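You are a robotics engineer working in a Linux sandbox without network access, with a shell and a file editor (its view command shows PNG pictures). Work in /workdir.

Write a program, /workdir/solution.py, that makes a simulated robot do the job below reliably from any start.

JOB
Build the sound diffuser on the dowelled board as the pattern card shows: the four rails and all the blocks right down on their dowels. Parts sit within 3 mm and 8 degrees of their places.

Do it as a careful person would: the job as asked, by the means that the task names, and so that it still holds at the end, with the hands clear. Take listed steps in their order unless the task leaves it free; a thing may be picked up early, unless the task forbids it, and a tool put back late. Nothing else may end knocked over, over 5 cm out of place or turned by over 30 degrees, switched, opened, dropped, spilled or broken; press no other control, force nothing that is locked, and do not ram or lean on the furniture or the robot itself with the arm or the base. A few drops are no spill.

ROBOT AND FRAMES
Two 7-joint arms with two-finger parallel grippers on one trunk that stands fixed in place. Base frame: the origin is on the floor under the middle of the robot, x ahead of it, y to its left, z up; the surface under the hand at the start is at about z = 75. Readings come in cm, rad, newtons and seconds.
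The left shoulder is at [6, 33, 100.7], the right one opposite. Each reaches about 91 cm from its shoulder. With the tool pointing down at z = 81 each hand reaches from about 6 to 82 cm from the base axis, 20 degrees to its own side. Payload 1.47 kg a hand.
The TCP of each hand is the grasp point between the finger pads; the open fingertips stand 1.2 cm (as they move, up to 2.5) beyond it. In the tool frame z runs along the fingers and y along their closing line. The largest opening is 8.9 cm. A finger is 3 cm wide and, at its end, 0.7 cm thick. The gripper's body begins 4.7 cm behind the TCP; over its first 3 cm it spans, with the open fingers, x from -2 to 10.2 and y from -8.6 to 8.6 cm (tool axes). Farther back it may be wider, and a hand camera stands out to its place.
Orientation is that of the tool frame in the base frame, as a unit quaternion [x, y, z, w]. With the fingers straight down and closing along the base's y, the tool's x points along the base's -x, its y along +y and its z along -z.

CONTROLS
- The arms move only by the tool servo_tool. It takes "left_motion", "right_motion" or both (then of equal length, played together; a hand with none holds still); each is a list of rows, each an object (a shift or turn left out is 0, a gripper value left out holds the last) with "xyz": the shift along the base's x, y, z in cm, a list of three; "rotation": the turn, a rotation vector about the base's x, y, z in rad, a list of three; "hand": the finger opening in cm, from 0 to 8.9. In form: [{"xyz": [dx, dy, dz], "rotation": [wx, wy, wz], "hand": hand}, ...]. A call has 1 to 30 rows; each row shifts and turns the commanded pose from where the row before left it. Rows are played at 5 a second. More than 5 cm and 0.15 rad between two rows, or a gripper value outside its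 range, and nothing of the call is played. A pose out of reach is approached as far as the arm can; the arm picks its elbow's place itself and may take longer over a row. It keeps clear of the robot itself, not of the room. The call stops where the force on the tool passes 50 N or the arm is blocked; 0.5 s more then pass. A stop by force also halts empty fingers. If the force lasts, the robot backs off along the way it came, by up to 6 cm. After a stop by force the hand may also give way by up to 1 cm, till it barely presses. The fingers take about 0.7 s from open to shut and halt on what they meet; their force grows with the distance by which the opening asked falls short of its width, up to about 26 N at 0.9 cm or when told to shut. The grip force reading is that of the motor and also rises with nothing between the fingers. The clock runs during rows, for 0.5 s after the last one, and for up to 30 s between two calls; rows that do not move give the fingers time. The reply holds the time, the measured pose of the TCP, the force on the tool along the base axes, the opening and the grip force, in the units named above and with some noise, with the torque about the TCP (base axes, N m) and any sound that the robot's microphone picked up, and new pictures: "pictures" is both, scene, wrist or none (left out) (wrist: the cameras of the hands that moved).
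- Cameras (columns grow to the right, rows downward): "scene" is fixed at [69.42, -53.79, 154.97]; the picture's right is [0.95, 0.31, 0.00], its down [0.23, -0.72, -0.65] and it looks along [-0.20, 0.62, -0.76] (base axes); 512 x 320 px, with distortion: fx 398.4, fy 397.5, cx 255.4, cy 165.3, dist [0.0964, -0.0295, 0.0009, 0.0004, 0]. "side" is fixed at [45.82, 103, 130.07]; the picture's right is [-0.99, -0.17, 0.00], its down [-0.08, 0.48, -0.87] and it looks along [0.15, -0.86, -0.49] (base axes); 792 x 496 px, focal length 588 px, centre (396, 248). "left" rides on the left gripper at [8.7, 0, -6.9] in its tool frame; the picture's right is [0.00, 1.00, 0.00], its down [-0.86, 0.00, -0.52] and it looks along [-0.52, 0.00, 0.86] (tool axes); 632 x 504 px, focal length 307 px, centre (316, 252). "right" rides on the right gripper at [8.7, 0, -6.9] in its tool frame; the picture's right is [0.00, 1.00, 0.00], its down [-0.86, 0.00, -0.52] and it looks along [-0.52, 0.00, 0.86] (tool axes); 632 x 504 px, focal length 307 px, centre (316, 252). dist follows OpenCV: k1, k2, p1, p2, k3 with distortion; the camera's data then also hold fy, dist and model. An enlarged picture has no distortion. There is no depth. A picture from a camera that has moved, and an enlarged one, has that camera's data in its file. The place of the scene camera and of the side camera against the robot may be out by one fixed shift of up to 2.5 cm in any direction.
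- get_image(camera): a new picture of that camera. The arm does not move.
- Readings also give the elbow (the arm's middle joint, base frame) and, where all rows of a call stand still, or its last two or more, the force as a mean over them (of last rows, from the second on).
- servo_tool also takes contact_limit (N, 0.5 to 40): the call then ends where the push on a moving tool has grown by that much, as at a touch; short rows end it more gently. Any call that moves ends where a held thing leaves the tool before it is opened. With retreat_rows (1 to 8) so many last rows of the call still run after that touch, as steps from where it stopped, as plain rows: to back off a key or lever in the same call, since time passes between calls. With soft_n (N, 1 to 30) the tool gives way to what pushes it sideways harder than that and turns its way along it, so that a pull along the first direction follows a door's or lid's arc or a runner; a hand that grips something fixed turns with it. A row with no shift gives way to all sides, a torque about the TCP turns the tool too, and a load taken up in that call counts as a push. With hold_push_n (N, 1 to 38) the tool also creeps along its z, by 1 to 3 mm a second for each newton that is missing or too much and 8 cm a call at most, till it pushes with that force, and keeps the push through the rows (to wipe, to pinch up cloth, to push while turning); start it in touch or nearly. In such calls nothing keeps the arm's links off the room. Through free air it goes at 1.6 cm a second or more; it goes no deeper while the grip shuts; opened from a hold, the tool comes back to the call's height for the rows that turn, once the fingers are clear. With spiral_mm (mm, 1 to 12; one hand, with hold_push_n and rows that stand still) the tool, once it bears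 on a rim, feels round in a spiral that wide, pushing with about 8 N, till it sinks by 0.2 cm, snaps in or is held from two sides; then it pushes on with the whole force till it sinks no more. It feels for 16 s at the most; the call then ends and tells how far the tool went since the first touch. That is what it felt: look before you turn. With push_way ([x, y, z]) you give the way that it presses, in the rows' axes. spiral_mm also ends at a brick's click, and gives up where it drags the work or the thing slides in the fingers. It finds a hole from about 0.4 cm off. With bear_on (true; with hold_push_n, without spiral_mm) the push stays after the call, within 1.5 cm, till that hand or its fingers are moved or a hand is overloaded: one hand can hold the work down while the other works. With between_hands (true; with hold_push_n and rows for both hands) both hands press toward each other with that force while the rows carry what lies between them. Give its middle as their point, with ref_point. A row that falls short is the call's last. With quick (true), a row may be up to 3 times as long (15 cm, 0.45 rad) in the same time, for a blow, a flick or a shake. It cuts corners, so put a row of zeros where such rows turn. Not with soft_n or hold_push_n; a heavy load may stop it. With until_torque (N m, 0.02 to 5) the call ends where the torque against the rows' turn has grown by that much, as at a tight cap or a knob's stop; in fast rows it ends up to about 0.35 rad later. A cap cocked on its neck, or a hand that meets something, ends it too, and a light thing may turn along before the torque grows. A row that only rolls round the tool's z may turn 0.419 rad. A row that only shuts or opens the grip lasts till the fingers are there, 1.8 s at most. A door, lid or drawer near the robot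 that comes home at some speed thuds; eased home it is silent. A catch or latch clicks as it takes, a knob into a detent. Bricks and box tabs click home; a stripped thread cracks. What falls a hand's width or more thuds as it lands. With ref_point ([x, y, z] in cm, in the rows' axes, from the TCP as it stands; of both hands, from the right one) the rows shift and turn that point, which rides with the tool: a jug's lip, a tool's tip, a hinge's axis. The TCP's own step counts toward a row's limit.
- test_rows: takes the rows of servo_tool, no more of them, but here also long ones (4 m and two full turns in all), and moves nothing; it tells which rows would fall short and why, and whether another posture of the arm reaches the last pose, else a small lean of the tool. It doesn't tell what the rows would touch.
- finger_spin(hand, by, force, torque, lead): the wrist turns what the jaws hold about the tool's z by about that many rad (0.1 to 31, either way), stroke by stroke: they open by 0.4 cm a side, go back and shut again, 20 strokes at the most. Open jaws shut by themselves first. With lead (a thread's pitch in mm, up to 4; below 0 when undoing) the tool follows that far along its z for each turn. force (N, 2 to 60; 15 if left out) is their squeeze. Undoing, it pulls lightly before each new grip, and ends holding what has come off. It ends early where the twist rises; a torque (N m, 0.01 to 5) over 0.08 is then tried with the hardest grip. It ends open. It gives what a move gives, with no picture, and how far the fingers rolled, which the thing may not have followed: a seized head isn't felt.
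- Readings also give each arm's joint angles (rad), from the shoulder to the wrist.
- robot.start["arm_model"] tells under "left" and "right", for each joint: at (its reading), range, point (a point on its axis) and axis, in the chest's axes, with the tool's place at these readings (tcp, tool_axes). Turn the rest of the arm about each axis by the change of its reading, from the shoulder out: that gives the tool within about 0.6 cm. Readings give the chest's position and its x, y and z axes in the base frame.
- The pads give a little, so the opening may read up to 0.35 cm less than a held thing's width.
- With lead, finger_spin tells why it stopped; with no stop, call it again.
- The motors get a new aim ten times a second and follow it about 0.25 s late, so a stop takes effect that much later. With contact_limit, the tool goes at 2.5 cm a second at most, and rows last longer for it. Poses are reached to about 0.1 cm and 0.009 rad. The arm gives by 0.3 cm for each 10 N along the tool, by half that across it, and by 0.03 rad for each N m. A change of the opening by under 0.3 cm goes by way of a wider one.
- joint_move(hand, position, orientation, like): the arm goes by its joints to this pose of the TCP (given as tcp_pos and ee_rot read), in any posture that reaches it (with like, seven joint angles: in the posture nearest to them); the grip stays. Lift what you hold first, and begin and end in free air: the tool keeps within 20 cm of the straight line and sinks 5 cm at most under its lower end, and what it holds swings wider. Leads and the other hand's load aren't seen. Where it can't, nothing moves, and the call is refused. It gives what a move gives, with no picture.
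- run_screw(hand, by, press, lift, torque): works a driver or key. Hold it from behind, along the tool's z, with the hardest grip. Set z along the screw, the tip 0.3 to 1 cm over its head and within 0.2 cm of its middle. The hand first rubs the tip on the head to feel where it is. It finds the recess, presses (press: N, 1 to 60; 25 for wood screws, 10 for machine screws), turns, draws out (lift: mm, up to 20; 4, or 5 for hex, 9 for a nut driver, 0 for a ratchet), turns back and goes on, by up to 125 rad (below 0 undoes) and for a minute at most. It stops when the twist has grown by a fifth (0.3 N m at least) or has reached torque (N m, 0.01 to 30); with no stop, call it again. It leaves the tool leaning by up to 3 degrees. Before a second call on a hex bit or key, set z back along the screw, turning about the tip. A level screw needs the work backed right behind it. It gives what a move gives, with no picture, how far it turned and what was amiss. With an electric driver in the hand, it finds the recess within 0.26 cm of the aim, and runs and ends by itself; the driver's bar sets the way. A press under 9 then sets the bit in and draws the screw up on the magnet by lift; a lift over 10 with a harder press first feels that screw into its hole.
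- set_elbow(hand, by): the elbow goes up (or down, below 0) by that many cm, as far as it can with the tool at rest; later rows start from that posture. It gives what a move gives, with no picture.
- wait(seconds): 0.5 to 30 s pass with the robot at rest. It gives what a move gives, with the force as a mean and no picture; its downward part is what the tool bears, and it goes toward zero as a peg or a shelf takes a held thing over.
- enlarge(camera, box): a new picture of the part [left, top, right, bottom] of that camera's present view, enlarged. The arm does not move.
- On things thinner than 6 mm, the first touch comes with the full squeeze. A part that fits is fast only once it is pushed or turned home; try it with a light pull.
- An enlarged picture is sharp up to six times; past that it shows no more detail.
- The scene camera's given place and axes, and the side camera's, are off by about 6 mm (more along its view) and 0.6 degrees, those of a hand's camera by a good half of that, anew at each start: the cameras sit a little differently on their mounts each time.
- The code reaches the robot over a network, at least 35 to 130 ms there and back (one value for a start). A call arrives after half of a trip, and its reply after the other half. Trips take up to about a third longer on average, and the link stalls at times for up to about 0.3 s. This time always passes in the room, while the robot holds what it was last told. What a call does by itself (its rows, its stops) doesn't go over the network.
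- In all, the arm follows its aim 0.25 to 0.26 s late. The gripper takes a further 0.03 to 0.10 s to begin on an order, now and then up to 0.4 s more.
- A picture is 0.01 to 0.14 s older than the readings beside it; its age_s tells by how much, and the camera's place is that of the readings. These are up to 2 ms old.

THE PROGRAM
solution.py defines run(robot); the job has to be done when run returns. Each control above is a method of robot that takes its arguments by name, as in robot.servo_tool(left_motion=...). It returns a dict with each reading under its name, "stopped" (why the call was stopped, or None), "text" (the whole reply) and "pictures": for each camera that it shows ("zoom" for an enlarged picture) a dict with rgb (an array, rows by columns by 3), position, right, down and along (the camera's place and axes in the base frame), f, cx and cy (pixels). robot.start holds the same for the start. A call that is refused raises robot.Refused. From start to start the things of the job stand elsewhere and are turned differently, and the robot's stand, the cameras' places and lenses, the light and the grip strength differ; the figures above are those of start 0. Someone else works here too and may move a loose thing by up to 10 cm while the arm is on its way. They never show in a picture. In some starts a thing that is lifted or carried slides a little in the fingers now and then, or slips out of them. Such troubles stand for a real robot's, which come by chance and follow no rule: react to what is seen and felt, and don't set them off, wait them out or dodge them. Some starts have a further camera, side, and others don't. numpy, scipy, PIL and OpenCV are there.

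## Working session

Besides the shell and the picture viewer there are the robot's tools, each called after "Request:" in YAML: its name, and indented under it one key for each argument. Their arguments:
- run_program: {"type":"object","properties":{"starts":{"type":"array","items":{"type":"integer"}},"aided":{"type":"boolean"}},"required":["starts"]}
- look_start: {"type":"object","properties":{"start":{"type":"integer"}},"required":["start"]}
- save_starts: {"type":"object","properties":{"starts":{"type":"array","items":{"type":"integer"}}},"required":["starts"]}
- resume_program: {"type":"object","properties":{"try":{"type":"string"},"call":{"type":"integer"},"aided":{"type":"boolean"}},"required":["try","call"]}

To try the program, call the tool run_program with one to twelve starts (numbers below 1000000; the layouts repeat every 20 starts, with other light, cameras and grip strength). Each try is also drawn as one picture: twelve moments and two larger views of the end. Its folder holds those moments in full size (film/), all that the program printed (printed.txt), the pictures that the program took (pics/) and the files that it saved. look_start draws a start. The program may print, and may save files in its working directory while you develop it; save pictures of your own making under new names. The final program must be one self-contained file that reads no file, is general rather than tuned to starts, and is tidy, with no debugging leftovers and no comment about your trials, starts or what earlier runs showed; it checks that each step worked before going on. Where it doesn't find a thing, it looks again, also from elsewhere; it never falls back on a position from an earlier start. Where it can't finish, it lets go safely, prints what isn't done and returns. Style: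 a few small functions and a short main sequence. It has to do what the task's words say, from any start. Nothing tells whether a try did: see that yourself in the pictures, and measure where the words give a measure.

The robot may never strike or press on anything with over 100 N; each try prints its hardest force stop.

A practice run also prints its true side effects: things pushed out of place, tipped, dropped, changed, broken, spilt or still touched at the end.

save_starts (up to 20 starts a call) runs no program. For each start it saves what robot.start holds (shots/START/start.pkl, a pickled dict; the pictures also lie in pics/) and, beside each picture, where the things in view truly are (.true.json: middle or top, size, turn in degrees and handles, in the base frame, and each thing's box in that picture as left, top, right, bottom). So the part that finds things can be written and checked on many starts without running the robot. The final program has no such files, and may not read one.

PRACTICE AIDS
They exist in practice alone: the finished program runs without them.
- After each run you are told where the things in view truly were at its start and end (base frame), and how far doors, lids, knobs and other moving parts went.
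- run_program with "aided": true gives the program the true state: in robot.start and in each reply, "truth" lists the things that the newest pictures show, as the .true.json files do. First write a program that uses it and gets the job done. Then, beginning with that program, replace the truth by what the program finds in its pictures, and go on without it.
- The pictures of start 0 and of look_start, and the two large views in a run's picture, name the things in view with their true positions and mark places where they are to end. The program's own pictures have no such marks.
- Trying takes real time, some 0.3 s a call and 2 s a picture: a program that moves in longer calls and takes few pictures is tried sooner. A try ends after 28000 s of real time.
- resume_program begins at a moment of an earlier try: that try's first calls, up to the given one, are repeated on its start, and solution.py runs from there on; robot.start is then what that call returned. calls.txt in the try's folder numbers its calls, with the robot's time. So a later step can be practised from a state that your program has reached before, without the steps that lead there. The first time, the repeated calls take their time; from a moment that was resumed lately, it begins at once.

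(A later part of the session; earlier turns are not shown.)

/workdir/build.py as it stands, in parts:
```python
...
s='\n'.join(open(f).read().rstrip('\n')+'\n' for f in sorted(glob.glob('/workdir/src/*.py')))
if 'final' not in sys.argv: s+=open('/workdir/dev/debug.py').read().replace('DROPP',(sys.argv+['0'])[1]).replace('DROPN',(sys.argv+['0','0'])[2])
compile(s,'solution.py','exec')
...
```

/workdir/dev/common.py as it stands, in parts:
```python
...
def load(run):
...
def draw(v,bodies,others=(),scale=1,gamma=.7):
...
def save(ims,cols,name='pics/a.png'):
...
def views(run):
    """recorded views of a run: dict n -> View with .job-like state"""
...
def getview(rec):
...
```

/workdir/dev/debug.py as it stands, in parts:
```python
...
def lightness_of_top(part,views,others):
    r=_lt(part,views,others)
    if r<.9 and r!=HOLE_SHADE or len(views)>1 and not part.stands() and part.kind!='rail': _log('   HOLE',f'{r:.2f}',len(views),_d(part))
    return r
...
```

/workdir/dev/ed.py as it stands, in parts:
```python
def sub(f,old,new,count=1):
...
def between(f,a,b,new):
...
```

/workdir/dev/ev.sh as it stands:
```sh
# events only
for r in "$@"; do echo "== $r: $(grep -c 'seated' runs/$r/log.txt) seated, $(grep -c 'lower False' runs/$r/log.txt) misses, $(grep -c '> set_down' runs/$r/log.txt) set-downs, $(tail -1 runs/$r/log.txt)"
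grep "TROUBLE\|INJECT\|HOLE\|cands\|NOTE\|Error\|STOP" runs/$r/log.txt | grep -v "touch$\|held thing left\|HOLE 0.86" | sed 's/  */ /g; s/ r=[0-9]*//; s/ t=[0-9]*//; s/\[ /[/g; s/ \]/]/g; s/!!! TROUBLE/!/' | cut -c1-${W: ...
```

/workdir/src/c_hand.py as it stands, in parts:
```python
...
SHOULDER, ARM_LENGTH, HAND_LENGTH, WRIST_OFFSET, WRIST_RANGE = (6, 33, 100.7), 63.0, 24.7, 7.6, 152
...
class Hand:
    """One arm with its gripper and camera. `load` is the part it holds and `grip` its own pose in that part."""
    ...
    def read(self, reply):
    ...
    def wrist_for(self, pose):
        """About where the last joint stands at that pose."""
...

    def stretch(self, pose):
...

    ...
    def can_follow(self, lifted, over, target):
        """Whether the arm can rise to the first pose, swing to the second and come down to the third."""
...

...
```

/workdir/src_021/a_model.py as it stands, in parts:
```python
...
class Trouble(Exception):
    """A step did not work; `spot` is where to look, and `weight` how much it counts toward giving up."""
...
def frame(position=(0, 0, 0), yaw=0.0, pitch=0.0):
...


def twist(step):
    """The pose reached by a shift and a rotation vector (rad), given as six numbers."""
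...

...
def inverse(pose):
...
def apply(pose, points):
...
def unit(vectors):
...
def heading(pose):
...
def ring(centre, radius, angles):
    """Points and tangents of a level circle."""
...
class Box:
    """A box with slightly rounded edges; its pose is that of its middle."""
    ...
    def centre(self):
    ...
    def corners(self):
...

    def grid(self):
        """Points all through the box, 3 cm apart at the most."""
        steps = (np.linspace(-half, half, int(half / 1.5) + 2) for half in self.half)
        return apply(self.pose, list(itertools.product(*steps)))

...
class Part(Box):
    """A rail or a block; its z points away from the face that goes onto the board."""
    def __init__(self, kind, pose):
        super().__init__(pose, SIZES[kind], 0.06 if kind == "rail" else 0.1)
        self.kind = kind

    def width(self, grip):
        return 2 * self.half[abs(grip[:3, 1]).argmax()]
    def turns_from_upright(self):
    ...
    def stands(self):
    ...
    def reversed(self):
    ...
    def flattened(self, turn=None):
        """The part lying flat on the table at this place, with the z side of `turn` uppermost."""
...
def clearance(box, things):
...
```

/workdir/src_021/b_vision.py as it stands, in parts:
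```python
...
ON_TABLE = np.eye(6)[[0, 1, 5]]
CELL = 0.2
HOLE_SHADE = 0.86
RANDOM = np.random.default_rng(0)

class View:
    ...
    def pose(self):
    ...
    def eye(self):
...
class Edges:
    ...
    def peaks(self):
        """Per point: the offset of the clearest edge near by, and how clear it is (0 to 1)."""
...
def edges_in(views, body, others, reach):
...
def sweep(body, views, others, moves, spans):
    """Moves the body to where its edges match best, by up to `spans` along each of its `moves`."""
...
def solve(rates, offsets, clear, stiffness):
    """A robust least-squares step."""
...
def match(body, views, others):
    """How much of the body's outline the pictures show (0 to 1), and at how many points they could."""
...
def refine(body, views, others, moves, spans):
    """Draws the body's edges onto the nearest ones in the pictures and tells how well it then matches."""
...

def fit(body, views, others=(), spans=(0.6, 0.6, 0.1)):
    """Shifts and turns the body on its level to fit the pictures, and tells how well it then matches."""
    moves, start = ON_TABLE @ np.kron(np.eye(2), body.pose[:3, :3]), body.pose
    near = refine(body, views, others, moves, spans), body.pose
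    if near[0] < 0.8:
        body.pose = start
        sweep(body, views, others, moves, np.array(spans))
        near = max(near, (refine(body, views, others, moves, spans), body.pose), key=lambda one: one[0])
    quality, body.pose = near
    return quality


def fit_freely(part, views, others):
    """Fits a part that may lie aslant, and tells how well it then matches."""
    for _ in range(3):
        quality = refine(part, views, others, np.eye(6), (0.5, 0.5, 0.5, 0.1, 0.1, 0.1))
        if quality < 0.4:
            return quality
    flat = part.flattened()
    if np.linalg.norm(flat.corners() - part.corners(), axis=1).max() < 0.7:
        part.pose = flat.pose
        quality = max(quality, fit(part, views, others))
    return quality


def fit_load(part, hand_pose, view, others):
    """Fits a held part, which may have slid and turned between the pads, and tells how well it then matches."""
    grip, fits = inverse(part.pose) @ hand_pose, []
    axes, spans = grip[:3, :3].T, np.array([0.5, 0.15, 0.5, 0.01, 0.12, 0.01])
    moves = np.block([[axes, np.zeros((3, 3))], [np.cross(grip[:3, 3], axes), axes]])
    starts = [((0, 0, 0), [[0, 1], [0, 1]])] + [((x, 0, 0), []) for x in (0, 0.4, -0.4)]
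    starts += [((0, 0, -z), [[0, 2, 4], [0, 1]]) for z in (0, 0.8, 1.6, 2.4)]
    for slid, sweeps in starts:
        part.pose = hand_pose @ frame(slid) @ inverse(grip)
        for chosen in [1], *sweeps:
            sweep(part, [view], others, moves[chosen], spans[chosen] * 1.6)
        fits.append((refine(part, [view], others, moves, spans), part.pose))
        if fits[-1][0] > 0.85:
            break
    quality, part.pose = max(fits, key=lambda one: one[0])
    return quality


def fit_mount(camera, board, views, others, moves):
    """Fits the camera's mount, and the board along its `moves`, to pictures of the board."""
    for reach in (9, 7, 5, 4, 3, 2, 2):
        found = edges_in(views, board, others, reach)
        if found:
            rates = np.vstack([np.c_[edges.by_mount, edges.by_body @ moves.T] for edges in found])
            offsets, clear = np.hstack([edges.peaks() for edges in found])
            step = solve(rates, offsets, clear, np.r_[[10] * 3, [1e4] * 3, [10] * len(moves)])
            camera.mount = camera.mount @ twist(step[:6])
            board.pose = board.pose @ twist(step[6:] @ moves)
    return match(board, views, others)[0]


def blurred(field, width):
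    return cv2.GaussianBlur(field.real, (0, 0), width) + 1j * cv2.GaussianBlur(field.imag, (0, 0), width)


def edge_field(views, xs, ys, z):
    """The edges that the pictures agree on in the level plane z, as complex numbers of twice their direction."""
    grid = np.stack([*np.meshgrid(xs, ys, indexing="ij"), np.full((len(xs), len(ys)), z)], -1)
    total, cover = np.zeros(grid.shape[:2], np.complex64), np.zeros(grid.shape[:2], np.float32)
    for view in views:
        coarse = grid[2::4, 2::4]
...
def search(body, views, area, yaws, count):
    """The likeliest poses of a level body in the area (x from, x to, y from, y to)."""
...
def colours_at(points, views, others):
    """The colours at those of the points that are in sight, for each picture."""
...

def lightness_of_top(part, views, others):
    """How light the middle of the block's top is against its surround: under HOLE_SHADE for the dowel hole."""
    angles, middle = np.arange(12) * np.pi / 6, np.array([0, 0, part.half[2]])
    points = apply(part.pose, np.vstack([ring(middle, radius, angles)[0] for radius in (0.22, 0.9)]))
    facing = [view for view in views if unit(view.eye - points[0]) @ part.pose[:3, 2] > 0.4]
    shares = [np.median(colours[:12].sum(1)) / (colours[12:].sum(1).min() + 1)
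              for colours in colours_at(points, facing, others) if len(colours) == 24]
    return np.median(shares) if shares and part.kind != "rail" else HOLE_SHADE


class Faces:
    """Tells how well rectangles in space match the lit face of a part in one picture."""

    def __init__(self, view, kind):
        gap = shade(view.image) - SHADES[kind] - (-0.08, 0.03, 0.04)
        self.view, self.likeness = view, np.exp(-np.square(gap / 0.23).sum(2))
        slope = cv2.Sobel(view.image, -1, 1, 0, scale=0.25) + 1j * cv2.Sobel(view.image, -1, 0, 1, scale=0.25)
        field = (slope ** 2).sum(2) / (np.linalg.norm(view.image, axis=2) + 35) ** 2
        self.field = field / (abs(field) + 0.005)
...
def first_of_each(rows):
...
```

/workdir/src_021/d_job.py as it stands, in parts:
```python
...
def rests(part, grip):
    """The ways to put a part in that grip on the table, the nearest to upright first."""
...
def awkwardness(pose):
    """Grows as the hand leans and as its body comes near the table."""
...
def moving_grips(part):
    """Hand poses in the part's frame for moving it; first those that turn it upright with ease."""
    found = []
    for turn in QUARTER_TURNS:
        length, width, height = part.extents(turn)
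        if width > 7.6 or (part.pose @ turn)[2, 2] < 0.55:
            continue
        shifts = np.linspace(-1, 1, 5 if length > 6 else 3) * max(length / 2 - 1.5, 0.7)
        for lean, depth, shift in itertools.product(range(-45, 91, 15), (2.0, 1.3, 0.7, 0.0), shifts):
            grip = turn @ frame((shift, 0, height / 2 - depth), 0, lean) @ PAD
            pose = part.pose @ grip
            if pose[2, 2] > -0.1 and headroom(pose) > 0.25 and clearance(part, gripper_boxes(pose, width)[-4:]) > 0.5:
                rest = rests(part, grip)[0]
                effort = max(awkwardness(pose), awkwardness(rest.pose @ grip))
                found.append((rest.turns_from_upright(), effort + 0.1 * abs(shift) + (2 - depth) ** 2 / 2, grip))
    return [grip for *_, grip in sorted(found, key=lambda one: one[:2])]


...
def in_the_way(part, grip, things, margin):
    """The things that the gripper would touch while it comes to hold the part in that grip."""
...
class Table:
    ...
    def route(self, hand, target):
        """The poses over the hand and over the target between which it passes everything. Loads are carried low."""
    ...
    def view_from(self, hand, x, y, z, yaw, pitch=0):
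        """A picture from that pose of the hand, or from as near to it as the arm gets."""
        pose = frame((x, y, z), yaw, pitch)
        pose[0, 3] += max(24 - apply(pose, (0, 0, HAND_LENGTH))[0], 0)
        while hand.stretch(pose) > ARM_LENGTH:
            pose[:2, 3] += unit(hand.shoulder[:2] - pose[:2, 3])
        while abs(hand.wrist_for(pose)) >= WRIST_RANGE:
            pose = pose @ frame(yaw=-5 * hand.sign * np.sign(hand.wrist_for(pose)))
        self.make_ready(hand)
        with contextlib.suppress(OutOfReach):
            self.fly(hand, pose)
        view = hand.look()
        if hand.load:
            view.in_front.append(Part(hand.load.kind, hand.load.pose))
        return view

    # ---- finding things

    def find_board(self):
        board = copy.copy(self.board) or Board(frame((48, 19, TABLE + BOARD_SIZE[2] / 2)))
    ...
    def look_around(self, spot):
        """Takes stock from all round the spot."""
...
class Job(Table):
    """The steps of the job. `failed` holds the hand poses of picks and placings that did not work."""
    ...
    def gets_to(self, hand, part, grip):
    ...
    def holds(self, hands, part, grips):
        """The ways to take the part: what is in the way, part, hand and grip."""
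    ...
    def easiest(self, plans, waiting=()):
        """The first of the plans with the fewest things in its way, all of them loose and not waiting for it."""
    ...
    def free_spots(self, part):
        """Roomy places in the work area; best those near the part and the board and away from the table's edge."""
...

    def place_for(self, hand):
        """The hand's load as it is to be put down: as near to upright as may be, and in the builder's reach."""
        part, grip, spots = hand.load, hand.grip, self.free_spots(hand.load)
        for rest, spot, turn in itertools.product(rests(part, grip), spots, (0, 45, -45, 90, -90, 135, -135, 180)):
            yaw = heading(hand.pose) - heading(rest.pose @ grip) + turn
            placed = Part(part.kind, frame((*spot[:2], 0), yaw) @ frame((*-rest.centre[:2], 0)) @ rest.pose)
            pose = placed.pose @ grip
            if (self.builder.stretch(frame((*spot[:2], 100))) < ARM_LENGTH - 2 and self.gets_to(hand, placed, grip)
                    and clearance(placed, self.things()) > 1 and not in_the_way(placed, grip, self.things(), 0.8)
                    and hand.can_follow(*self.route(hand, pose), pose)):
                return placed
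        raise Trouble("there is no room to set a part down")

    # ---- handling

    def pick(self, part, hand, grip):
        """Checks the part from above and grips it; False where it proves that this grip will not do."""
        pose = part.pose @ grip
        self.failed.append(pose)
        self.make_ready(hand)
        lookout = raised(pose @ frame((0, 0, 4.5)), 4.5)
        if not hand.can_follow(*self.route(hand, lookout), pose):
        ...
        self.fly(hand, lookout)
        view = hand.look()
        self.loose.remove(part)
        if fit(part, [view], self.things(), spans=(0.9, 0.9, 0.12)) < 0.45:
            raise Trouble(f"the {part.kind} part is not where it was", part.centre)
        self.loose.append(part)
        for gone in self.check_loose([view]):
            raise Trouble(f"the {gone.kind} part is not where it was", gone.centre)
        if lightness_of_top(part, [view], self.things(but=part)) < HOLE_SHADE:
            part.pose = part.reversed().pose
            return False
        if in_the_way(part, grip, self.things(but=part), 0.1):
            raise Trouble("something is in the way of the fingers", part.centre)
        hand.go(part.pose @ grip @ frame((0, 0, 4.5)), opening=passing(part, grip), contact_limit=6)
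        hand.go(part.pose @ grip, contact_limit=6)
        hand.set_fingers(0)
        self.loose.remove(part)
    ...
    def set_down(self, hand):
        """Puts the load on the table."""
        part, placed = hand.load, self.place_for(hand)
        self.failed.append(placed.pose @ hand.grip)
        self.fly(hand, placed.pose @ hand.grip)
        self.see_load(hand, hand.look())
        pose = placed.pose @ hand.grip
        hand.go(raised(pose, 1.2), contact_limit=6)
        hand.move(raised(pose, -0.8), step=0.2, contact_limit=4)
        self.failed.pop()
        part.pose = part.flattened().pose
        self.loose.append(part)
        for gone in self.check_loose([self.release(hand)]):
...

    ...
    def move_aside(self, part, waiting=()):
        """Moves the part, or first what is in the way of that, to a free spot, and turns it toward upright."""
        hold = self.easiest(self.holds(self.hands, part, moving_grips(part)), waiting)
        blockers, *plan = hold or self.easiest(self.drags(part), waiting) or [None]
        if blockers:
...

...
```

View /workdir/pics/a.png

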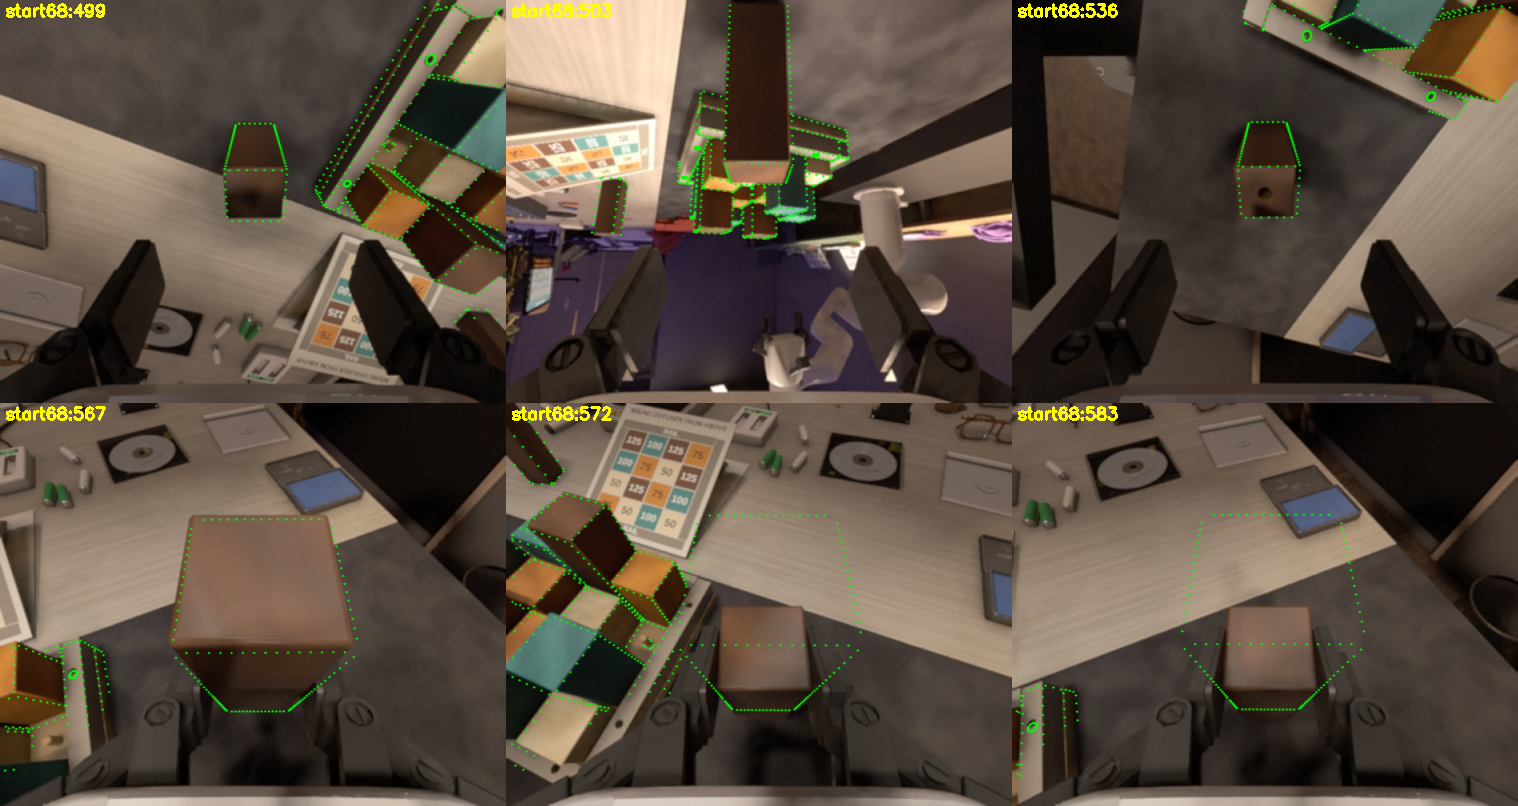

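```bash
cd /workdir && cat > /tmp/w.py <<'E'
exec(open('/workdir/dev/common.py').read())
def job_at(run,n):
    R=views(run);v=getview(R[n]);j=Job.__new__(Job);j.board=v.board;j.card=Box(v.d['card'],(21,19,9));j.loose=v.loose;j.failed=[]
    H=[]
    for side in 'left','right':
        h=Hand.__new__(Hand);h.side=side;h.sign=1 if side=='left' else -1;h.shoulder=np.array(SHOULDER)*(1,h.sign,1);h.load=None;H.append(h)
    j.builder,j.helper=H
    return j
for n in 129,144,159,174:
    j=job_at('021_start43',n);p=[x for x in j.loose if not x.stands()][0]
    G=moving_grips(p);T=[rests(p,g)[0].turns_from_upright() for g in G]
    print(n,p.centre,len(G),collections.Counter(T))
    for b,_,h,g in j.holds(j.hands,p,[g for g,t in zip(G,T) if t==0]):
        P=p.pose@g;print('   ',h.side,P[:3,3].round(1),Rotation.from_matrix(P[:3,:3]).as_euler('ZYX',degrees=True).round(),[getattr(x,'kind','card') for x in b])
    for g,t in zip(G,T):
        if t==0: P=p.pose@g;print('  all',g[:3,3].round(1),Rotation.from_matrix(P[:3,:3]).as_euler('ZYX',degrees=True).round(), [round(h.stretch(P)) for h in j.hands],[round(h.wrist_for(P)) for h in j.hands],round(apply(P,(0,0,HAND_LENGTH))[0])) if n==144 else None
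E
python3 /tmp/w.py | cut -c1-140 | head -90
```

```text
129 [59.504 44.192 84.4  ] 480 Counter({1: 472, 0: 8})
144 [55.122 47.2   84.4  ] 480 Counter({1: 472, 0: 8})
  all [7.7 0.  1.9] [ 1. 75.  0.] [74, 105] [166, -124] 81
  all [8.4 0.  1.9] [ 1. 75.  0.] [74, 105] [166, -124] 81
  all [9.  0.  1.9] [ 1. 75.  0.] [74, 105] [166, -124] 81
  all [7.4 0.  1.9] [ 1. 90.  0.] [76, 106] [166, -124] 82
  all [8.1 0.  1.9] [ 1. 90.  0.] [76, 106] [166, -124] 82
  all [8.7 0.  1.9] [ 1. 90.  0.] [76, 106] [166, -124] 82
  all [9.7 0.  1.9] [ 1. 75.  0.] [74, 105] [166, -124] 81
  all [9.4 0.  1.9] [ 1. 90.  0.] [76, 106] [166, -124] 82
159 [57.824  6.722 84.4  ] 480 Counter({1: 472, 0: 8})
174 [54.862 45.694 84.4  ] 480 Counter({1: 472, 0: 8})<sys>:0: UserWarning: Gimbal lock detected. Setting third angle to zero since it is not possible to uniquely determine all angles.
```

```bash
cd /workdir && cat dev/holetest.py; cat dev/ed.py; grep -h "HOLE" runs/0{1[3-9],2}*/log.txt | grep -v "HOLE 0.86" | sed 's/  */ /g' | awk '{print $5,$6,$7}' | sed 's/@.*//' | sort | awk '{printf "%s/%s/%s  ",$1,$2,$3}'
```

```text
exec(open('/workdir/dev/common.py').read())
out=[]
for run in sys.argv[1:]:
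    R=views(run)
    for n in R:
        v=getview(R[n])
        if not v.loose: continue
        for p0 in v.loose:
          if p0.kind=='rail' or np.linalg.norm(p0.centre-v.hand[:3,3])>(18 if p0.stands() else 40): continue
          others=[t for t in v.things if t is not p0]
          p0=copy.copy(p0)
          if fit(p0,[v],others)<.55: continue
          for flip in 0,180:
            p=Part(p0.kind,p0.pose@frame(pitch=flip))
            angles, middle = np.arange(12) * np.pi / 6, np.array([0, 0, p.half[2]])
            pts = apply(p.pose, np.vstack([ring(middle, r, angles)[0] for r in (0.22, 1.2,.9)]))
            if unit(v.eye - pts[0]) @ p.pose[:3, 2] <= 0.4: continue
            c=colours_at(pts,[v],others)[0].sum(1)
            if len(c)<36: continue
            out.append((np.median(c[:12])/(c[24:].min()+1),np.median(c[:12])/(np.percentile(c[12:24],25)+1),run[2:],n,p.kind,flip,p0.stands()))
out.sort()
print(len(out))
for o in out[:32]: print(f'{o[0]:.2f} {o[1]:.2f}',*o[2:])
print([f'{o[0]:.2f} {o[1]:.2f} {o[2]} {o[3]}' for o in out[32:] if o[1]<.8])
def sub(f,old,new,count=1):
    p='/workdir/'+f;s=open(p).read()
    assert s.count(old)>=1,('not found',f,old[:70])
    assert count!=1 or s.count(old)==1,('many',f,old[:70])
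    open(p,'w').write(s.replace(old,new))
def between(f,a,b,new):
    p='/workdir/'+f;s=open(p).read()
    i=s.index(a);j=s.index(b,i+1) if b else len(s)
    open(p,'w').write(s[:i]+new+s[j:])
0.02/1/teal  0.54/1/brown  0.79/1/brown  0.89/1/brown  brown//  cream//  orange//  orange//  orange//  teal//  teal//  
```

```bash
cd /workdir && cat > dev/holetest2.py <<'E'
exec(open('/workdir/dev/common.py').read())
import re,os
out=[]
for run in sys.argv[1:]:
    run=os.path.basename(run)
    if not os.path.exists(f'runs/{run}/views.pkl'): continue
    R=views(run)
    for l in open(f'runs/{run}/log.txt'):
        m=re.match(r'\[(\d+) .*fit (cream|orange|teal|brown) ([\d.]+) \[(.*?)\]',l)
        if not m or float(m[3])<.45 or int(m[1]) not in R: continue
        try: v=getview(R[int(m[1])])
        except Exception: continue
        c=np.array(m[4].split(),float)
        p0=min(v.loose,key=lambda p:np.linalg.norm(p.centre-c));others=[t for t in v.things if t is not p0]
        if np.linalg.norm(p0.centre-c)>1.5 or fit(p0,[v],others,spans=(.9,.9,.12))<.45: continue
        for p in p0,p0.reversed():
            angles, middle = np.arange(12) * np.pi / 6, np.array([0, 0, p.half[2]])
            if unit(v.eye - apply(p.pose,middle)) @ p.pose[:3, 2] <= 0.4: continue
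            r=[]
            for R2,sh in (0.9,[0]),(0.65,(-.2,0,.2)),(0.55,(-.3,-.15,0,.15,.3)):
                s=[]
                for dx,dy in itertools.product(sh,sh):
                    pts = apply(p.pose, np.vstack([ring(middle+(dx,dy,0), k, angles)[0] for k in (0.22, R2)]))
                    c=colours_at(pts,[v],others)[0].sum(1)
                    if len(c)==24: s.append(np.median(c[:12])/(c[12:].min()+1))
                r.append(min(s) if s else 9)
            out.append((*r,run[1:],m[1],p.kind,round(p.pose[2,2],1)))
print(len(out))
for k in 0,1,2:
    print('--',k)
    for o in sorted(out,key=lambda o:o[k])[:14]: print('%.2f %.2f %.2f'%o[:3],*o[3:])
E
time python3 dev/holetest2.py runs/01[3-9]_* runs/02*
```

```text
679
-- 0
0.02 0.02 0.02 20_start29 393 teal 1.0
0.29 0.29 0.35 16_start0 218 cream 1.0
0.40 0.38 0.48 19_start25 367 orange 0.0
0.42 0.33 0.27 19_start27 682 brown 1.0
0.43 0.41 0.51 16_start0 220 cream 1.0
0.53 0.49 0.59 20_start29 396 teal 1.0
0.54 0.25 0.14 21_start68 536 brown 1.0
0.57 0.51 0.69 17_start0 787 teal 0.0
0.73 0.46 0.52 16_start13 355 orange 0.0
0.74 0.65 0.70 21_start68 499 brown 1.0
0.84 0.51 0.64 19_start27 291 orange 0.0
0.88 1.00 0.91 21_start89 534 brown 1.0
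0.88 0.89 0.91 19_start24 443 brown 1.0
0.90 0.86 0.92 21_start59 333 teal 1.0
-- 1
0.02 0.02 0.02 20_start29 393 teal 1.0
0.54 0.25 0.14 21_start68 536 brown 1.0
0.29 0.29 0.35 16_start0 218 cream 1.0
0.42 0.33 0.27 19_start27 682 brown 1.0
0.40 0.38 0.48 19_start25 367 orange 0.0
0.43 0.41 0.51 16_start0 220 cream 1.0
0.73 0.46 0.52 16_start13 355 orange 0.0
9.00 0.46 0.74 19_start27 667 brown 0.4
0.53 0.49 0.59 20_start29 396 teal 1.0
0.57 0.51 0.69 17_start0 787 teal 0.0
0.84 0.51 0.64 19_start27 291 orange 0.0
0.74 0.65 0.70 21_start68 499 brown 1.0
0.90 0.86 0.92 21_start59 333 teal 1.0
1.34 0.87 0.90 20_start29 589 brown 1.0
-- 2
0.02 0.02 0.02 20_start29 393 teal 1.0
0.54 0.25 0.14 21_start68 536 brown 1.0
0.42 0.33 0.27 19_start27 682 brown 1.0
0.29 0.29 0.35 16_start0 218 cream 1.0
0.40 0.38 0.48 19_start25 367 orange 0.0
0.43 0.41 0.51 16_start0 220 cream 1.0
0.73 0.46 0.52 16_start13 355 orange 0.0
0.53 0.49 0.59 20_start29 396 teal 1.0
0.84 0.51 0.64 19_start27 291 orange 0.0
0.57 0.51 0.69 17_start0 787 teal 0.0
0.74 0.65 0.70 21_start68 499 brown 1.0
9.00 0.46 0.74 19_start27 667 brown 0.4
1.07 0.93 0.83 21_start89 519 brown 1.0
0.96 0.94 0.85 21_start55 441 brown 1.0
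real	1m36.130s
user	1m35.447s
sys	0m0.404s
```

```bash
cd /workdir && python3 - <<'E'
exec(open('dev/ed.py').read())
f='src/b_vision.py'
between(f,'def lightness_of_top','class Faces','''def lightness_of_top(part, views, others):
    """How light the middle of the block's top is against its surround: well under NO_HOLE for the dowel hole."""
    spot = np.vstack([ring((0, 0, part.half[2]), radius, np.arange(12) * np.pi / 6)[0] for radius in (0.22, 0.65)])
    facing = [view for view in views if unit(view.eye - apply(part.pose, spot[0])) @ part.pose[:3, 2] > 0.4]
    shares = collections.defaultdict(list)
    for shift in itertools.product((-0.2, 0, 0.2), (-0.2, 0, 0.2), [0]):
        for view, colours in zip(facing, colours_at(apply(part.pose, spot + shift), facing, others)):
            if len(colours) == 24:
                shares[view].append(np.median(colours[:12].sum(1)) / (colours[12:].sum(1).min() + 1))
    return np.median([*map(min, shares.values())]) if shares and part.kind != "rail" else NO_HOLE


''')
sub(f,'HOLE_SHADE = 0.86\n','CLEAR_HOLE, NO_HOLE = 0.58, 0.8\n')
sub('src/d_job.py','< HOLE_SHADE:','< CLEAR_HOLE:')
sub('dev/debug.py',"if r<.9 and r!=HOLE_SHADE or len(views)>1 and not part.stands() and part.kind!='rail':","if r<.88 and r!=NO_HOLE:")
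E
cat > dev/holetest3.py <<'E'
exec(open('/workdir/dev/common.py').read())
import re,os
S=[];L=[]
for run in sys.argv[1:]:
    run=os.path.basename(run)
    if not os.path.exists(f'runs/{run}/views.pkl'): continue
    R=views(run);ks=sorted(R)
    for l in open(f'runs/{run}/log.txt'):
        m=re.match(r'\[(\d+) .*> take_stock \[5\] \[(.*?)\]',l)
        if not m: continue
        i=ks.index(int(m[1])) if int(m[1]) in ks else None
        if i is None or i+1>=len(ks): continue
        V=[getview(R[n]) for n in ks[i-4:i+1]];nx=getview(R[ks[i+1]])
        for p in nx.loose:
            if p.kind=='rail' or match(p,V,[t for t in nx.things if t is not p])[0]<.6: continue
            o=[t for t in nx.things if t is not p];r=[lightness_of_top(x,V,o) for x in (p,p.reversed())]
            if p.stands(): S.append((r[0],run,m[1],p.kind))
            else: L.append('%.2f/%.2f'%tuple(r))
S=sorted(s for s in S if s[0]!=NO_HOLE);print(len(S),[('%.2f'%s[0],*s[1:]) for s in S[:8]]);print(L)
E
time python3 dev/holetest3.py runs/01[6-9]_* runs/02*
```

```text
2081 [('0.97', '016_start7', '964', 'brown'), ('0.98', '016_start1', '263', 'brown'), ('0.98', '021_start68', '237', 'brown'), ('0.98', '016_start13', '901', 'brown'), ('0.98', '016_start13', '1021', 'brown'), ('0.98', '016_start13', '793', 'brown'), ('0.98', '016_start7', '619', 'brown'), ('0.98', '016_start13', '641', 'brown')]
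['1.09/0.80', '0.80/0.80', '1.06/0.80', '0.80/0.80', '1.07/0.80', '0.80/0.80', '0.80/0.80', '0.80/0.80', '0.80/0.80', '0.80/0.80', '0.80/0.80', '1.02/0.80', '1.05/0.80', '0.80/0.80', '0.80/0.80', '1.09/0.80', '0.80/0.80', '0.80/1.07', '1.07/0.80', '0.80/0.80', '0.80/1.07', '0.80/0.80', '0.80/0.80', '0.80/0.80', '1.27/0.80', '1.13/0.80', '0.84/0.80', '0.80/0.80', '0.94/0.80', '0.97/0.80', '0.80/0.80', '1.14/0.80', '0.80/1.13', '0.80/0.80', '0.80/0.80', '0.80/0.80', '0.80/0.80', '0.80/0.80', '0.80/0.80', '0.80/0.80', '0.80/0.80', '0.80/0.80', '0.80/0.80', '0.80/0.80', '0.80/0.80', '0.80/0.80', '0.80/0.80', '0.80/0.80', '0.80/0.80', '1.09/0.80', '0.80/0.80', '0.80/0.80', '0.80/0.80', '0.80/0.80', '0.80/0.80', '0.80/0.80', '0.80/0.80', '0.80/0.80', '0.80/0.80', '0.80/0.80', '0.80/0.80', '0.80/0.80', '1.08/0.80', '0.80/0.80', '0.80/0.80', '0.80/0.80', '0.80/0.80', '0.80/0.80', '1.09/0.80', '0.80/0.80', '0.80/0.80', '0.80/0.80', '0.80/0.80', '0.80/0.80', '0.80/0.80', '0.80/0.80', '0.80/0.80', '0.80/0.80', '0.80/0.80', '0.80/0.80', '0.80/0.80', '0.80/0.80', '0.80/0.80', '0.80/0.80', '0.80/0.80', '0.80/0.80', '0.80/0.80', '0.80/0.80', '0.80/0.80', '0.80/0.80', '0.80/0.80', '0.80/0.80', '0.80/0.80', '0.80/0.80', '0.80/1.01', '0.80/1.04', '1.03/0.80', '0.80/1.02', '0.80/0.80', '0.80/0.80', '0.80/0.80', '0.80/0.80', '0.80/0.80', '0.80/0.80', '0.95/0.80', '0.80/0.80', '0.80/0.80', '0.80/0.80', '0.80/0.80', '0.80/0.80', '0.80/0.80', '0.80/0.53', '0.80/0.57', '0.80/0.42', '0.80/0.54', '0.80/0.66', '0.80/0.92', '0.80/0.59']
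real	5m10.981s
user	5m8.538s
sys	0m1.194s
```

```bash
cd /workdir && python3 - <<'E'
exec(open('dev/ed.py').read())
f='src/b_vision.py'
sub(f,'0.58, 0.8\n','0.58, 0.88\n')
between(f,'def fit(body','def fit_freely','''def best_of(fits):
    """The best of these matches, each given with its pose; a very good one ends the search."""
    best = None
    for one in fits:
        best = one if not best or one[0] > best[0] else best
        if best[0] > 0.85:
            break
    return best


def fit(body, views, others=(), spans=(0.6, 0.6, 0.1)):
    """Shifts and turns the body on its level to fit the pictures, and tells how well it then matches."""
    moves = ON_TABLE @ np.kron(np.eye(2), body.pose[:3, :3])

    def swept(pose):
        body.pose = pose
        sweep(body, views, others, moves, np.array(spans))
        return refine(body, views, others, moves, spans), body.pose

    start = body.pose
    quality, pose = refine(body, views, others, moves, spans), body.pose
    if quality < 0.8:
        quality, pose = best_of([(quality, pose), swept(start)])
    if body.kind == "rail" and 0.35 < quality < 0.7 and abs(pose[2, 0]) < 0.01:
        quality, pose = best_of(swept(pose @ frame((along, 0, 0))) for along in (0, 1, -1, 2, -2, 3, -3, 4, -4))
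    body.pose = pose
    return quality


''')
between(f,'def fit_load','def blurred','''def fit_load(part, hand_pose, view, others):
    """Fits a held part, which may have slid and turned between the pads, and tells how well it then matches."""
    grip = inverse(part.pose) @ hand_pose
    axes, spans = grip[:3, :3].T, np.array([0.5, 0.2, 0.5, 0.01, 0.12, 0.01])

    def swept(slid, *sweeps):
        part.pose = hand_pose @ frame(slid) @ inverse(grip)
        moves = np.block([[axes, np.zeros((3, 3))], [np.cross(apply(inverse(part.pose), hand_pose[:3, 3]), axes), axes]])
        for chosen in [1], *sweeps:
            sweep(part, [view], others, moves[chosen], spans[chosen] * 1.6)
        return refine(part, [view], others, moves, spans), part.pose

    starts = [((0, 0, 0), [0, 1], [0, 1])] + [((x, 0, 0),) for x in (0, 0.4, -0.4)]
    starts += [((0, 0, -z), [0, 2, 4], [0, 1]) for z in (0, 0.8, 1.6, 2.4)]
    best = best_of(swept(*start) for start in starts)
    if best[0] < 0.65:
        slides = -apply(inverse(grip), Box(np.eye(4), 2 * part.half + 2).grid(1.3)) * (1, 0, 1)
        slides = sorted(slides[first_of_each(slides * 3)], key=np.linalg.norm)
        best = best_of([best, best_of(swept(slid, [0, 2, 4], [0, 1]) for slid in slides)])
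    quality, part.pose = best
    return quality


def fit_mount(camera, board, views, others, moves):
    """Fits the camera's mount, and the board along its `moves`, to pictures of the board."""
    def fitted(mount, pose):
        camera.mount, board.pose = mount, pose
        for reach in (9, 7, 5, 4, 3, 2, 2) * 3:
            found = edges_in(views, board, others, reach)
            if found:
                rates = np.vstack([np.c_[edges.by_mount, edges.by_body @ moves.T] for edges in found])
                offsets, clear = np.hstack([edges.peaks() for edges in found])
                step = solve(rates, offsets, clear, np.r_[[10] * 3, [1e4] * 3, [10] * len(moves)])
                camera.mount = camera.mount @ twist(step[:6])
                board.pose = board.pose @ twist(step[6:] @ moves)
        return match(board, views, others)[0], camera.mount, board.pose

    start, mounts = board.pose, [camera.mount, *map(twist, RANDOM.normal(0, np.repeat((0.4, 0.006), 3), (12, 6)))]
    quality, camera.mount, board.pose = best_of(fitted(mount, start) for mount in mounts)
    return quality


''')
sub('src/a_model.py','''    def grid(self):
        """Points all through the box, 3 cm apart at the most."""
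        steps = (np.linspace(-half, half, int(half / 1.5) + 2) for half in self.half)
''','''    def grid(self, spacing=3.0):
        """Points all through the box, no farther apart than the spacing."""
        steps = (np.linspace(-half, half, int(2 * half / spacing) + 2) for half in self.half)
''')
sub('src/a_model.py','''        self.kind = kind

    def width''','''        self.kind, self.was_set_down = kind, False

    def width''')
f='src/d_job.py'
sub(f,'''        for lean, depth, shift in itertools.product(range(-45, 91, 15), (2.0, 1.3, 0.7, 0.0), shifts):
''','''        depths = (2.0, 1.3, 0.7, 0.0) + (4.5, 7.0) * (height > 15)
        for lean, depth, shift in itertools.product(range(-45, 91, 15), depths, shifts):
''')
sub(f,'''                effort = max(awkwardness(pose), awkwardness(rest.pose @ grip))
                found.append((rest.turns_from_upright(), effort + 0.1 * abs(shift) + (2 - depth) ** 2 / 2, grip))
    return [grip for *_, grip in sorted(found, key=lambda one: one[:2])]
''','''                effort = max(awkwardness(pose), awkwardness(rest.pose @ grip)) + max(2 - depth, 0) ** 2 / 2
                found.append((rest.turns_from_upright(), effort + 0.1 * (abs(shift) - depth), grip))
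    return [grip for *_, grip in sorted(found, key=lambda one: one[:2])]


def righting_grips(part):
    """Those of the moving grips that bring the part nearer to upright."""
    return [grip for grip in moving_grips(part) if rests(part, grip)[0].turns_from_upright() < part.turns_from_upright()]
''')
between(f,'    def place_for','    # ---- handling','''    def places(self, hand, rest):
        """Where the hand can put its load down so that it rests that way, in the builder's reach."""
        grip, things = hand.grip, self.things()
        for spot, turn in itertools.product(self.free_spots(hand.load), (0, 45, -45, 90, -90, 135, -135, 180)):
            yaw = heading(hand.pose) - heading(rest.pose @ grip) + turn
            placed = Part(rest.kind, frame((*spot[:2], 0), yaw) @ frame((*-rest.centre[:2], 0)) @ rest.pose)
            if (self.builder.stretch(frame((*spot[:2], 100))) < ARM_LENGTH - 2 and self.gets_to(hand, placed, grip)
                    and clearance(placed, things) > 1 and not in_the_way(placed, grip, things, 0.8)):
                yield placed

    def place_for(self, hand):
        """The hand's load as it is to be put down: as near to upright as may be, and best where it can be turned on."""
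        for rest in rests(hand.load, hand.grip):
            for onward in righting_grips(rest)[:30], []:
                for placed in self.places(hand, rest):
                    pose = placed.pose @ hand.grip
                    if ((not onward or any(not hold[0] for hold in self.holds(self.hands, placed, onward)))
                            and hand.can_follow(*self.route(hand, pose), pose)):
                        return placed
        raise Trouble("there is no room to set a part down")

''')
sub(f,'''        part.pose = part.flattened().pose
''','''        part.pose, part.was_set_down = part.flattened().pose, True
''')
sub(f,'''        hold = self.easiest(self.holds(self.hands, part, moving_grips(part)), waiting)
''','''        hold = part.was_set_down and self.easiest(self.holds(self.hands, part, righting_grips(part)), waiting)
        hold = hold or self.easiest(self.holds(self.hands, part, moving_grips(part)), waiting)
''')
sub(f,'''            if hand.load:
                self.set_down(hand)
        while spots:
            self.look_around(spots[-1])
            spots.pop()
''','''            if hand.load:
                self.set_down(hand)
                spots.append(self.loose.pop().centre)
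        while spots:
            self.look_around(spots[-1])
            spots[:] = [spot for spot in spots if np.linalg.norm((spot - spots[-1])[:2]) > 6]
''')
sub('dev/ev.sh','\\|HOLE 0.86','')
E
cat > /tmp/w2.py <<'E'
exec(open('/workdir/dev/common.py').read())
for run,ns in ('021_start43',(624,657,659,677)),('021_start41',(143,247)),('021_start68',(572,578,583,588,593,598)):
    R=views(run)
    for n in ns:
        v=getview(R[n]);g=inverse(v.hand)@v.load.pose;t=time.time()
        q=fit_load(v.load,v.hand,v,[x for x in v.things if x is not v.load]);L=inverse(v.hand)@v.load.pose
        print(run,n,'%.2f'%q,L[:3,3].round(2),'was',g[:3,3].round(2),'%.1fs'%(time.time()-t))
R=views('021_start43')
for n in 651,671:
    v=getview(R[n]);p=[x for x in v.loose if x.kind=='rail'][0];c=p.centre.copy();t=time.time()
    print(fit(p,[v],[x for x in v.things if x is not p],spans=(.9,.9,.12)),c,p.centre,time.time()-t)
E
python3 /tmp/w2.py; python3 /tmp/w.py 2>&1| cut -c1-140 | head -50
```

```text
021_start43 624 0.87 [ 7.07  0.04 -2.3 ] was [ 6.94 -0.   -3.79] 1.7s
021_start43 657 0.94 [ 3.13 -0.01 -2.58] was [ 0.05  0.   -2.47] 1.2s
021_start43 659 0.90 [ 3.13 -0.01 -2.58] was [-0.01 -0.02 -2.57] 1.5s
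021_start43 677 0.91 [ 3.67  0.02 -2.03] was [-0.02  0.   -1.9 ] 1.8s
021_start41 143 0.89 [-0.24 -0.36 -1.91] was [-0.19 -0.   -1.87] 0.1s
021_start41 247 0.85 [-0.11 -0.35 -1.69] was [-0.03  0.   -1.65] 0.4s
021_start68 572 0.71 [ 7.68 -0.18 -0.7 ] was [-0.52 -0.09 -2.01] 6.4s
021_start68 578 0.83 [ 4.54 -0.14 -4.85] was [-0.52 -0.09 -2.01] 6.0s
021_start68 583 0.80 [ 4.63 -0.12 -4.9 ] was [-0.52 -0.09 -2.01] 7.3s
021_start68 588 0.81 [ 4.65 -0.13 -4.91] was [-0.52 -0.09 -2.01] 6.6s
021_start68 593 0.79 [ 4.65 -0.12 -4.91] was [-0.52 -0.09 -2.01] 7.6s
021_start68 598 0.79 [ 4.62 -0.14 -4.88] was [-0.52 -0.09 -2.01] 6.9s
0.9681662025371778 [44.454 -6.888 76.3  ] [47.765 -7.079 76.3  ] 0.2730712890625
0.9278350515463918 [61.058  6.63  76.3  ] [57.918  6.435 76.3  ] 0.31012821197509766
Traceback (most recent call last):
  File "/tmp/w.py", line 11, in <module>
    G=moving_grips(p);T=[rests(p,g)[0].turns_from_upright() for g in G]
  File "/workdir/src/d_job.py", line 55, in moving_grips
    depths = (2.0, 1.3, 0.7, 0.0) + (4.5, 7.0) * (height > 15)
                                    ~~~~~~~~~~~^~~~~~~~~~~~~~~
TypeError: can't multiply sequence by non-int of type 'numpy.bool'
```

```bash
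cd /workdir && python3 - <<'E'
exec(open('dev/ed.py').read())
sub('src/d_job.py','''        depths = (2.0, 1.3, 0.7, 0.0) + (4.5, 7.0) * (height > 15)
''','''        depths = (7.0, 4.5, 2.0, 1.3, 0.7, 0.0)[0 if height > 15 else 2:]
''')
E
cat > /tmp/w3.py <<'E'
exec(open('/workdir/dev/common.py').read())
R=views('021_start68');ims=[]
v=getview(R[578]);fit_load(v.load,v.hand,v,[v.board]);L=inverse(v.hand)@v.load.pose;print(match(v.load,[v],[v.board]));ims.append(draw(v,[v.load],[v.board]))
v=getview(R[572]);fit_load(v.load,v.hand,v,[v.board]);print(match(v.load,[v],[v.board]));ims.append(draw(v,[v.load],[v.board]))
v.load.pose=v.hand@L;print(fit_load(v.load,v.hand,v,[v.board]),match(v.load,[v],[v.board]),(inverse(v.hand)@v.load.pose)[:3,3]);ims.append(draw(v,[v.load],[v.board]))
save([i[200:,150:480] for i in ims],3)
E
python3 /tmp/w3.py; python3 /tmp/w.py 2>&1| cut -c1-140 | head -40
```

```text
(0.8299051691656527, 92)
(0.708948822071155, 24)
0.7882455772031909 (0.7882455772031909, 92) [ 4.568 -0.194 -4.948]
<sys>:0: UserWarning: Gimbal lock detected. Setting third angle to zero since it is not possible to uniquely determine all angles.
129 [59.504 44.192 84.4  ] 660 Counter({1: 648, 0: 12})
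144 [55.122 47.2   84.4  ] 660 Counter({1: 648, 0: 12})
  all [2.7 0.  1.9] [ 1. 75.  0.] [74, 105] [166, -124] 81
  all [5.2 0.  1.9] [ 1. 75.  0.] [74, 105] [166, -124] 81
  all [7.7 0.  1.9] [ 1. 75.  0.] [74, 105] [166, -124] 81
  all [8.4 0.  1.9] [ 1. 75.  0.] [74, 105] [166, -124] 81
  all [2.4 0.  1.9] [ 1. 90.  0.] [77, 106] [166, -124] 82
  all [4.9 0.  1.9] [ 1. 90.  0.] [77, 106] [166, -124] 82
  all [9.  0.  1.9] [ 1. 75.  0.] [74, 105] [166, -124] 81
  all [7.4 0.  1.9] [ 1. 90.  0.] [76, 106] [166, -124] 82
  all [8.1 0.  1.9] [ 1. 90.  0.] [76, 106] [166, -124] 82
  all [8.7 0.  1.9] [ 1. 90.  0.] [76, 106] [166, -124] 82
  all [9.7 0.  1.9] [ 1. 75.  0.] [74, 105] [166, -124] 81
  all [9.4 0.  1.9] [ 1. 90.  0.] [76, 106] [166, -124] 82
159 [57.824  6.722 84.4  ] 660 Counter({1: 648, 0: 12})
174 [54.862 45.694 84.4  ] 660 Counter({1: 648, 0: 12})
```

View /workdir/pics/a.png

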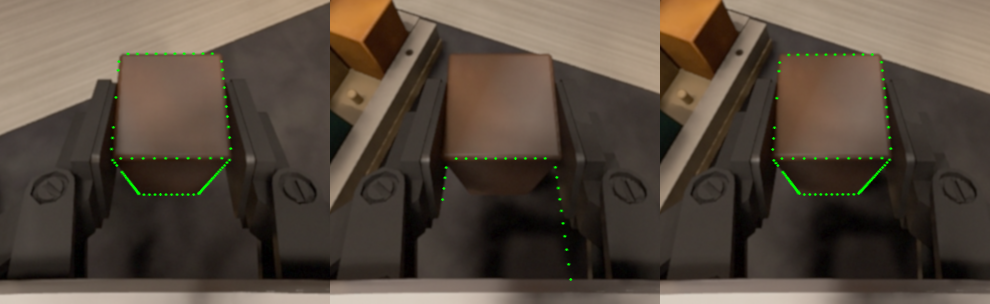

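```bash
cd /workdir && python3 - <<'E'
exec(open('dev/ed.py').read())
f='src/b_vision.py'
sub(f,'''        moves = np.block([[axes, np.zeros((3, 3))], [np.cross(apply(inverse(part.pose), hand_pose[:3, 3]), axes), axes]])
''','''        pivot = grip[:3, 3] - slid @ axes
        moves = np.block([[axes, np.zeros((3, 3))], [np.cross(pivot, axes), axes]])
''')
sub(f,'''        return refine(part, [view], others, moves, spans), part.pose
''','''        quality = refine(part, [view], others, moves, spans)
        return quality * min(match(part, [view], others)[1] / 45, 1), part.pose
''')
sub(f,'.grid(1.3))','.grid(1.0))')
E
python3 /tmp/w2.py
cat > dev/placetest.py <<'E'
exec(open('/workdir/dev/common.py').read())
import warnings;warnings.simplefilter('ignore')
def job_at(run,n):
    R=views(run);v=getview(R[n]);j=Job.__new__(Job);j.board=v.board;j.card=Box(v.d['card'],(21,19,9));j.loose=v.loose;j.failed=[]
    H=[]
    for side in 'left','right':
        h=Hand.__new__(Hand);h.side=side;h.sign=1 if side=='left' else -1;h.shoulder=np.array(SHOULDER)*(1,h.sign,1);h.load=None;h.can_follow=lambda *a:True;h.aim=h.pose=v.hand;H.append(h)
    j.builder,j.helper=H
    s=getview(R[[k for k in sorted(R) if R[k][0]['loose']][0]])
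    j.room=Delaunay([c[:2] for t in (s.board,*s.loose) for c in t.corners()])
    return j
def P(M): return f"{M[:3,3].round(1)} {Rotation.from_matrix(M[:3,:3]).as_euler('ZYX',degrees=True).round()}"
def simulate(j,p):
    log=[];t=time.time()
    def pick(part,h,g):
        j.loose.remove(part);h.load,h.grip=part,g;h.aim=h.pose=part.pose@g;log.append(f'{h.side[0]}:{part.kind}');return True
    def set_down(h):
        pl=j.place_for(h);part=h.load;part.pose=pl.pose;part.was_set_down=True;h.load=None;j.loose.append(part);log[-1]+=f'>{part.centre[:2].round()}t{part.turns_from_upright()}'
    j.pick,j.set_down,j.drag=pick,set_down,lambda *a:(_ for _ in ()).throw(Trouble('drag'))
    try:
        for k in range(10):
            if p.stands(): break
            j.move_aside(p)
    except Trouble as e: log.append(str(e))
    print('OK ' if p.stands() else 'BAD',f'{time.time()-t:.0f}s',' '.join(log),flush=True)
if __name__=='__main__':
  rng=np.random.default_rng(int(sys.argv[1]))
  for run in sys.argv[3:]:
    R=views(run);n=[k for k in sorted(R) if R[k][0]['loose']][0]
    j=job_at(run,n);kind=sys.argv[2]
    C=[p for p in j.loose if p.kind==kind];p=C[rng.integers(len(C))]
    p.pose=Part(kind,p.pose@twist(np.r_[0,0,0,(np.pi/2 if kind=='rail' else np.pi)*rng.choice([-1,1]),0,0])).flattened().pose
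    print(run,p.centre.round(),end=' ');simulate(j,p)
E
python3 dev/placetest.py 0 rail 021_start{37,38,40,41,42,43,46,50,55,59,68,89}
```

```text
021_start43 624 0.88 [ 7.06  0.04 -2.29] was [ 6.94 -0.   -3.79] 2.3s
021_start43 657 0.94 [ 3.13 -0.01 -2.58] was [ 0.05  0.   -2.47] 1.3s
021_start43 659 0.90 [ 3.13 -0.01 -2.58] was [-0.01 -0.02 -2.57] 1.3s
021_start43 677 0.91 [ 3.68  0.02 -2.03] was [-0.02  0.   -1.9 ] 2.5s
021_start41 143 0.89 [-0.24 -0.36 -1.91] was [-0.19 -0.   -1.87] 0.1s
021_start41 247 0.85 [-0.11 -0.35 -1.69] was [-0.03  0.   -1.65] 0.4s
021_start68 572 0.80 [ 4.58 -0.19 -4.96] was [-0.52 -0.09 -2.01] 10.0s
021_start68 578 0.82 [ 4.54 -0.14 -4.85] was [-0.52 -0.09 -2.01] 10.5s
021_start68 583 0.79 [ 4.62 -0.12 -4.89] was [-0.52 -0.09 -2.01] 11.0s
021_start68 588 0.81 [ 4.65 -0.13 -4.92] was [-0.52 -0.09 -2.01] 10.7s
021_start68 593 0.80 [ 4.66 -0.12 -4.92] was [-0.52 -0.09 -2.01] 14.6s
021_start68 598 0.79 [ 4.62 -0.14 -4.88] was [-0.52 -0.09 -2.01] 13.0s
0.9681662025371778 [44.454 -6.888 76.3  ] [47.765 -7.079 76.3  ] 0.39730286598205566
0.9278350515463918 [61.058  6.63  76.3  ] [57.918  6.435 76.3  ] 0.4288909435272217
021_start37 [55.  8. 76.] OK  5s l:teal>[38. 10.]t0 l:rail>[44. 15.]t1 l:rail>[50.  7.]t0
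021_start38 [36. -3. 76.] OK  3s l:rail>[49. -9.]t1 l:rail>[40. -1.]t0
021_start40 [56.  4. 76.] OK  3s l:rail>[62.  3.]t1 l:rail>[45.  5.]t0
021_start41 [49. 38. 76.] OK  3s l:rail>[43. 39.]t1 l:rail>[37. 38.]t0
021_start42 [55. 24. 76.] OK  3s l:rail>[42. 24.]t1 l:rail>[55. 24.]t0
021_start43 [63.  9. 76.] OK  3s r:rail>[46.  8.]t1 l:rail>[58. 10.]t0
021_start46 [41.  3. 76.] OK  4s l:rail>[38. -3.]t0 l:rail>[38. 60.]t1 l:rail>[26. 49.]t0
021_start50 [54.  8. 76.] OK  3s r:rail>[ 47. -11.]t1 l:rail>[52. -8.]t0
021_start55 [56.  3. 76.] OK  3s l:rail>[54. -8.]t1 l:rail>[58.  1.]t0
021_start59 [43. -3. 76.] OK  2s l:rail>[31. -3.]t1 r:rail>[38. -2.]t0
021_start68 [44.  5. 76.] OK  2s r:rail>[49.  4.]t1 l:rail>[43.  4.]t0
021_start89 [52. 38. 76.] OK  8s l:rail>[39. 38.]t1 l:rail>[54. 40.]t1 l:rail>[34. 37.]t0
```

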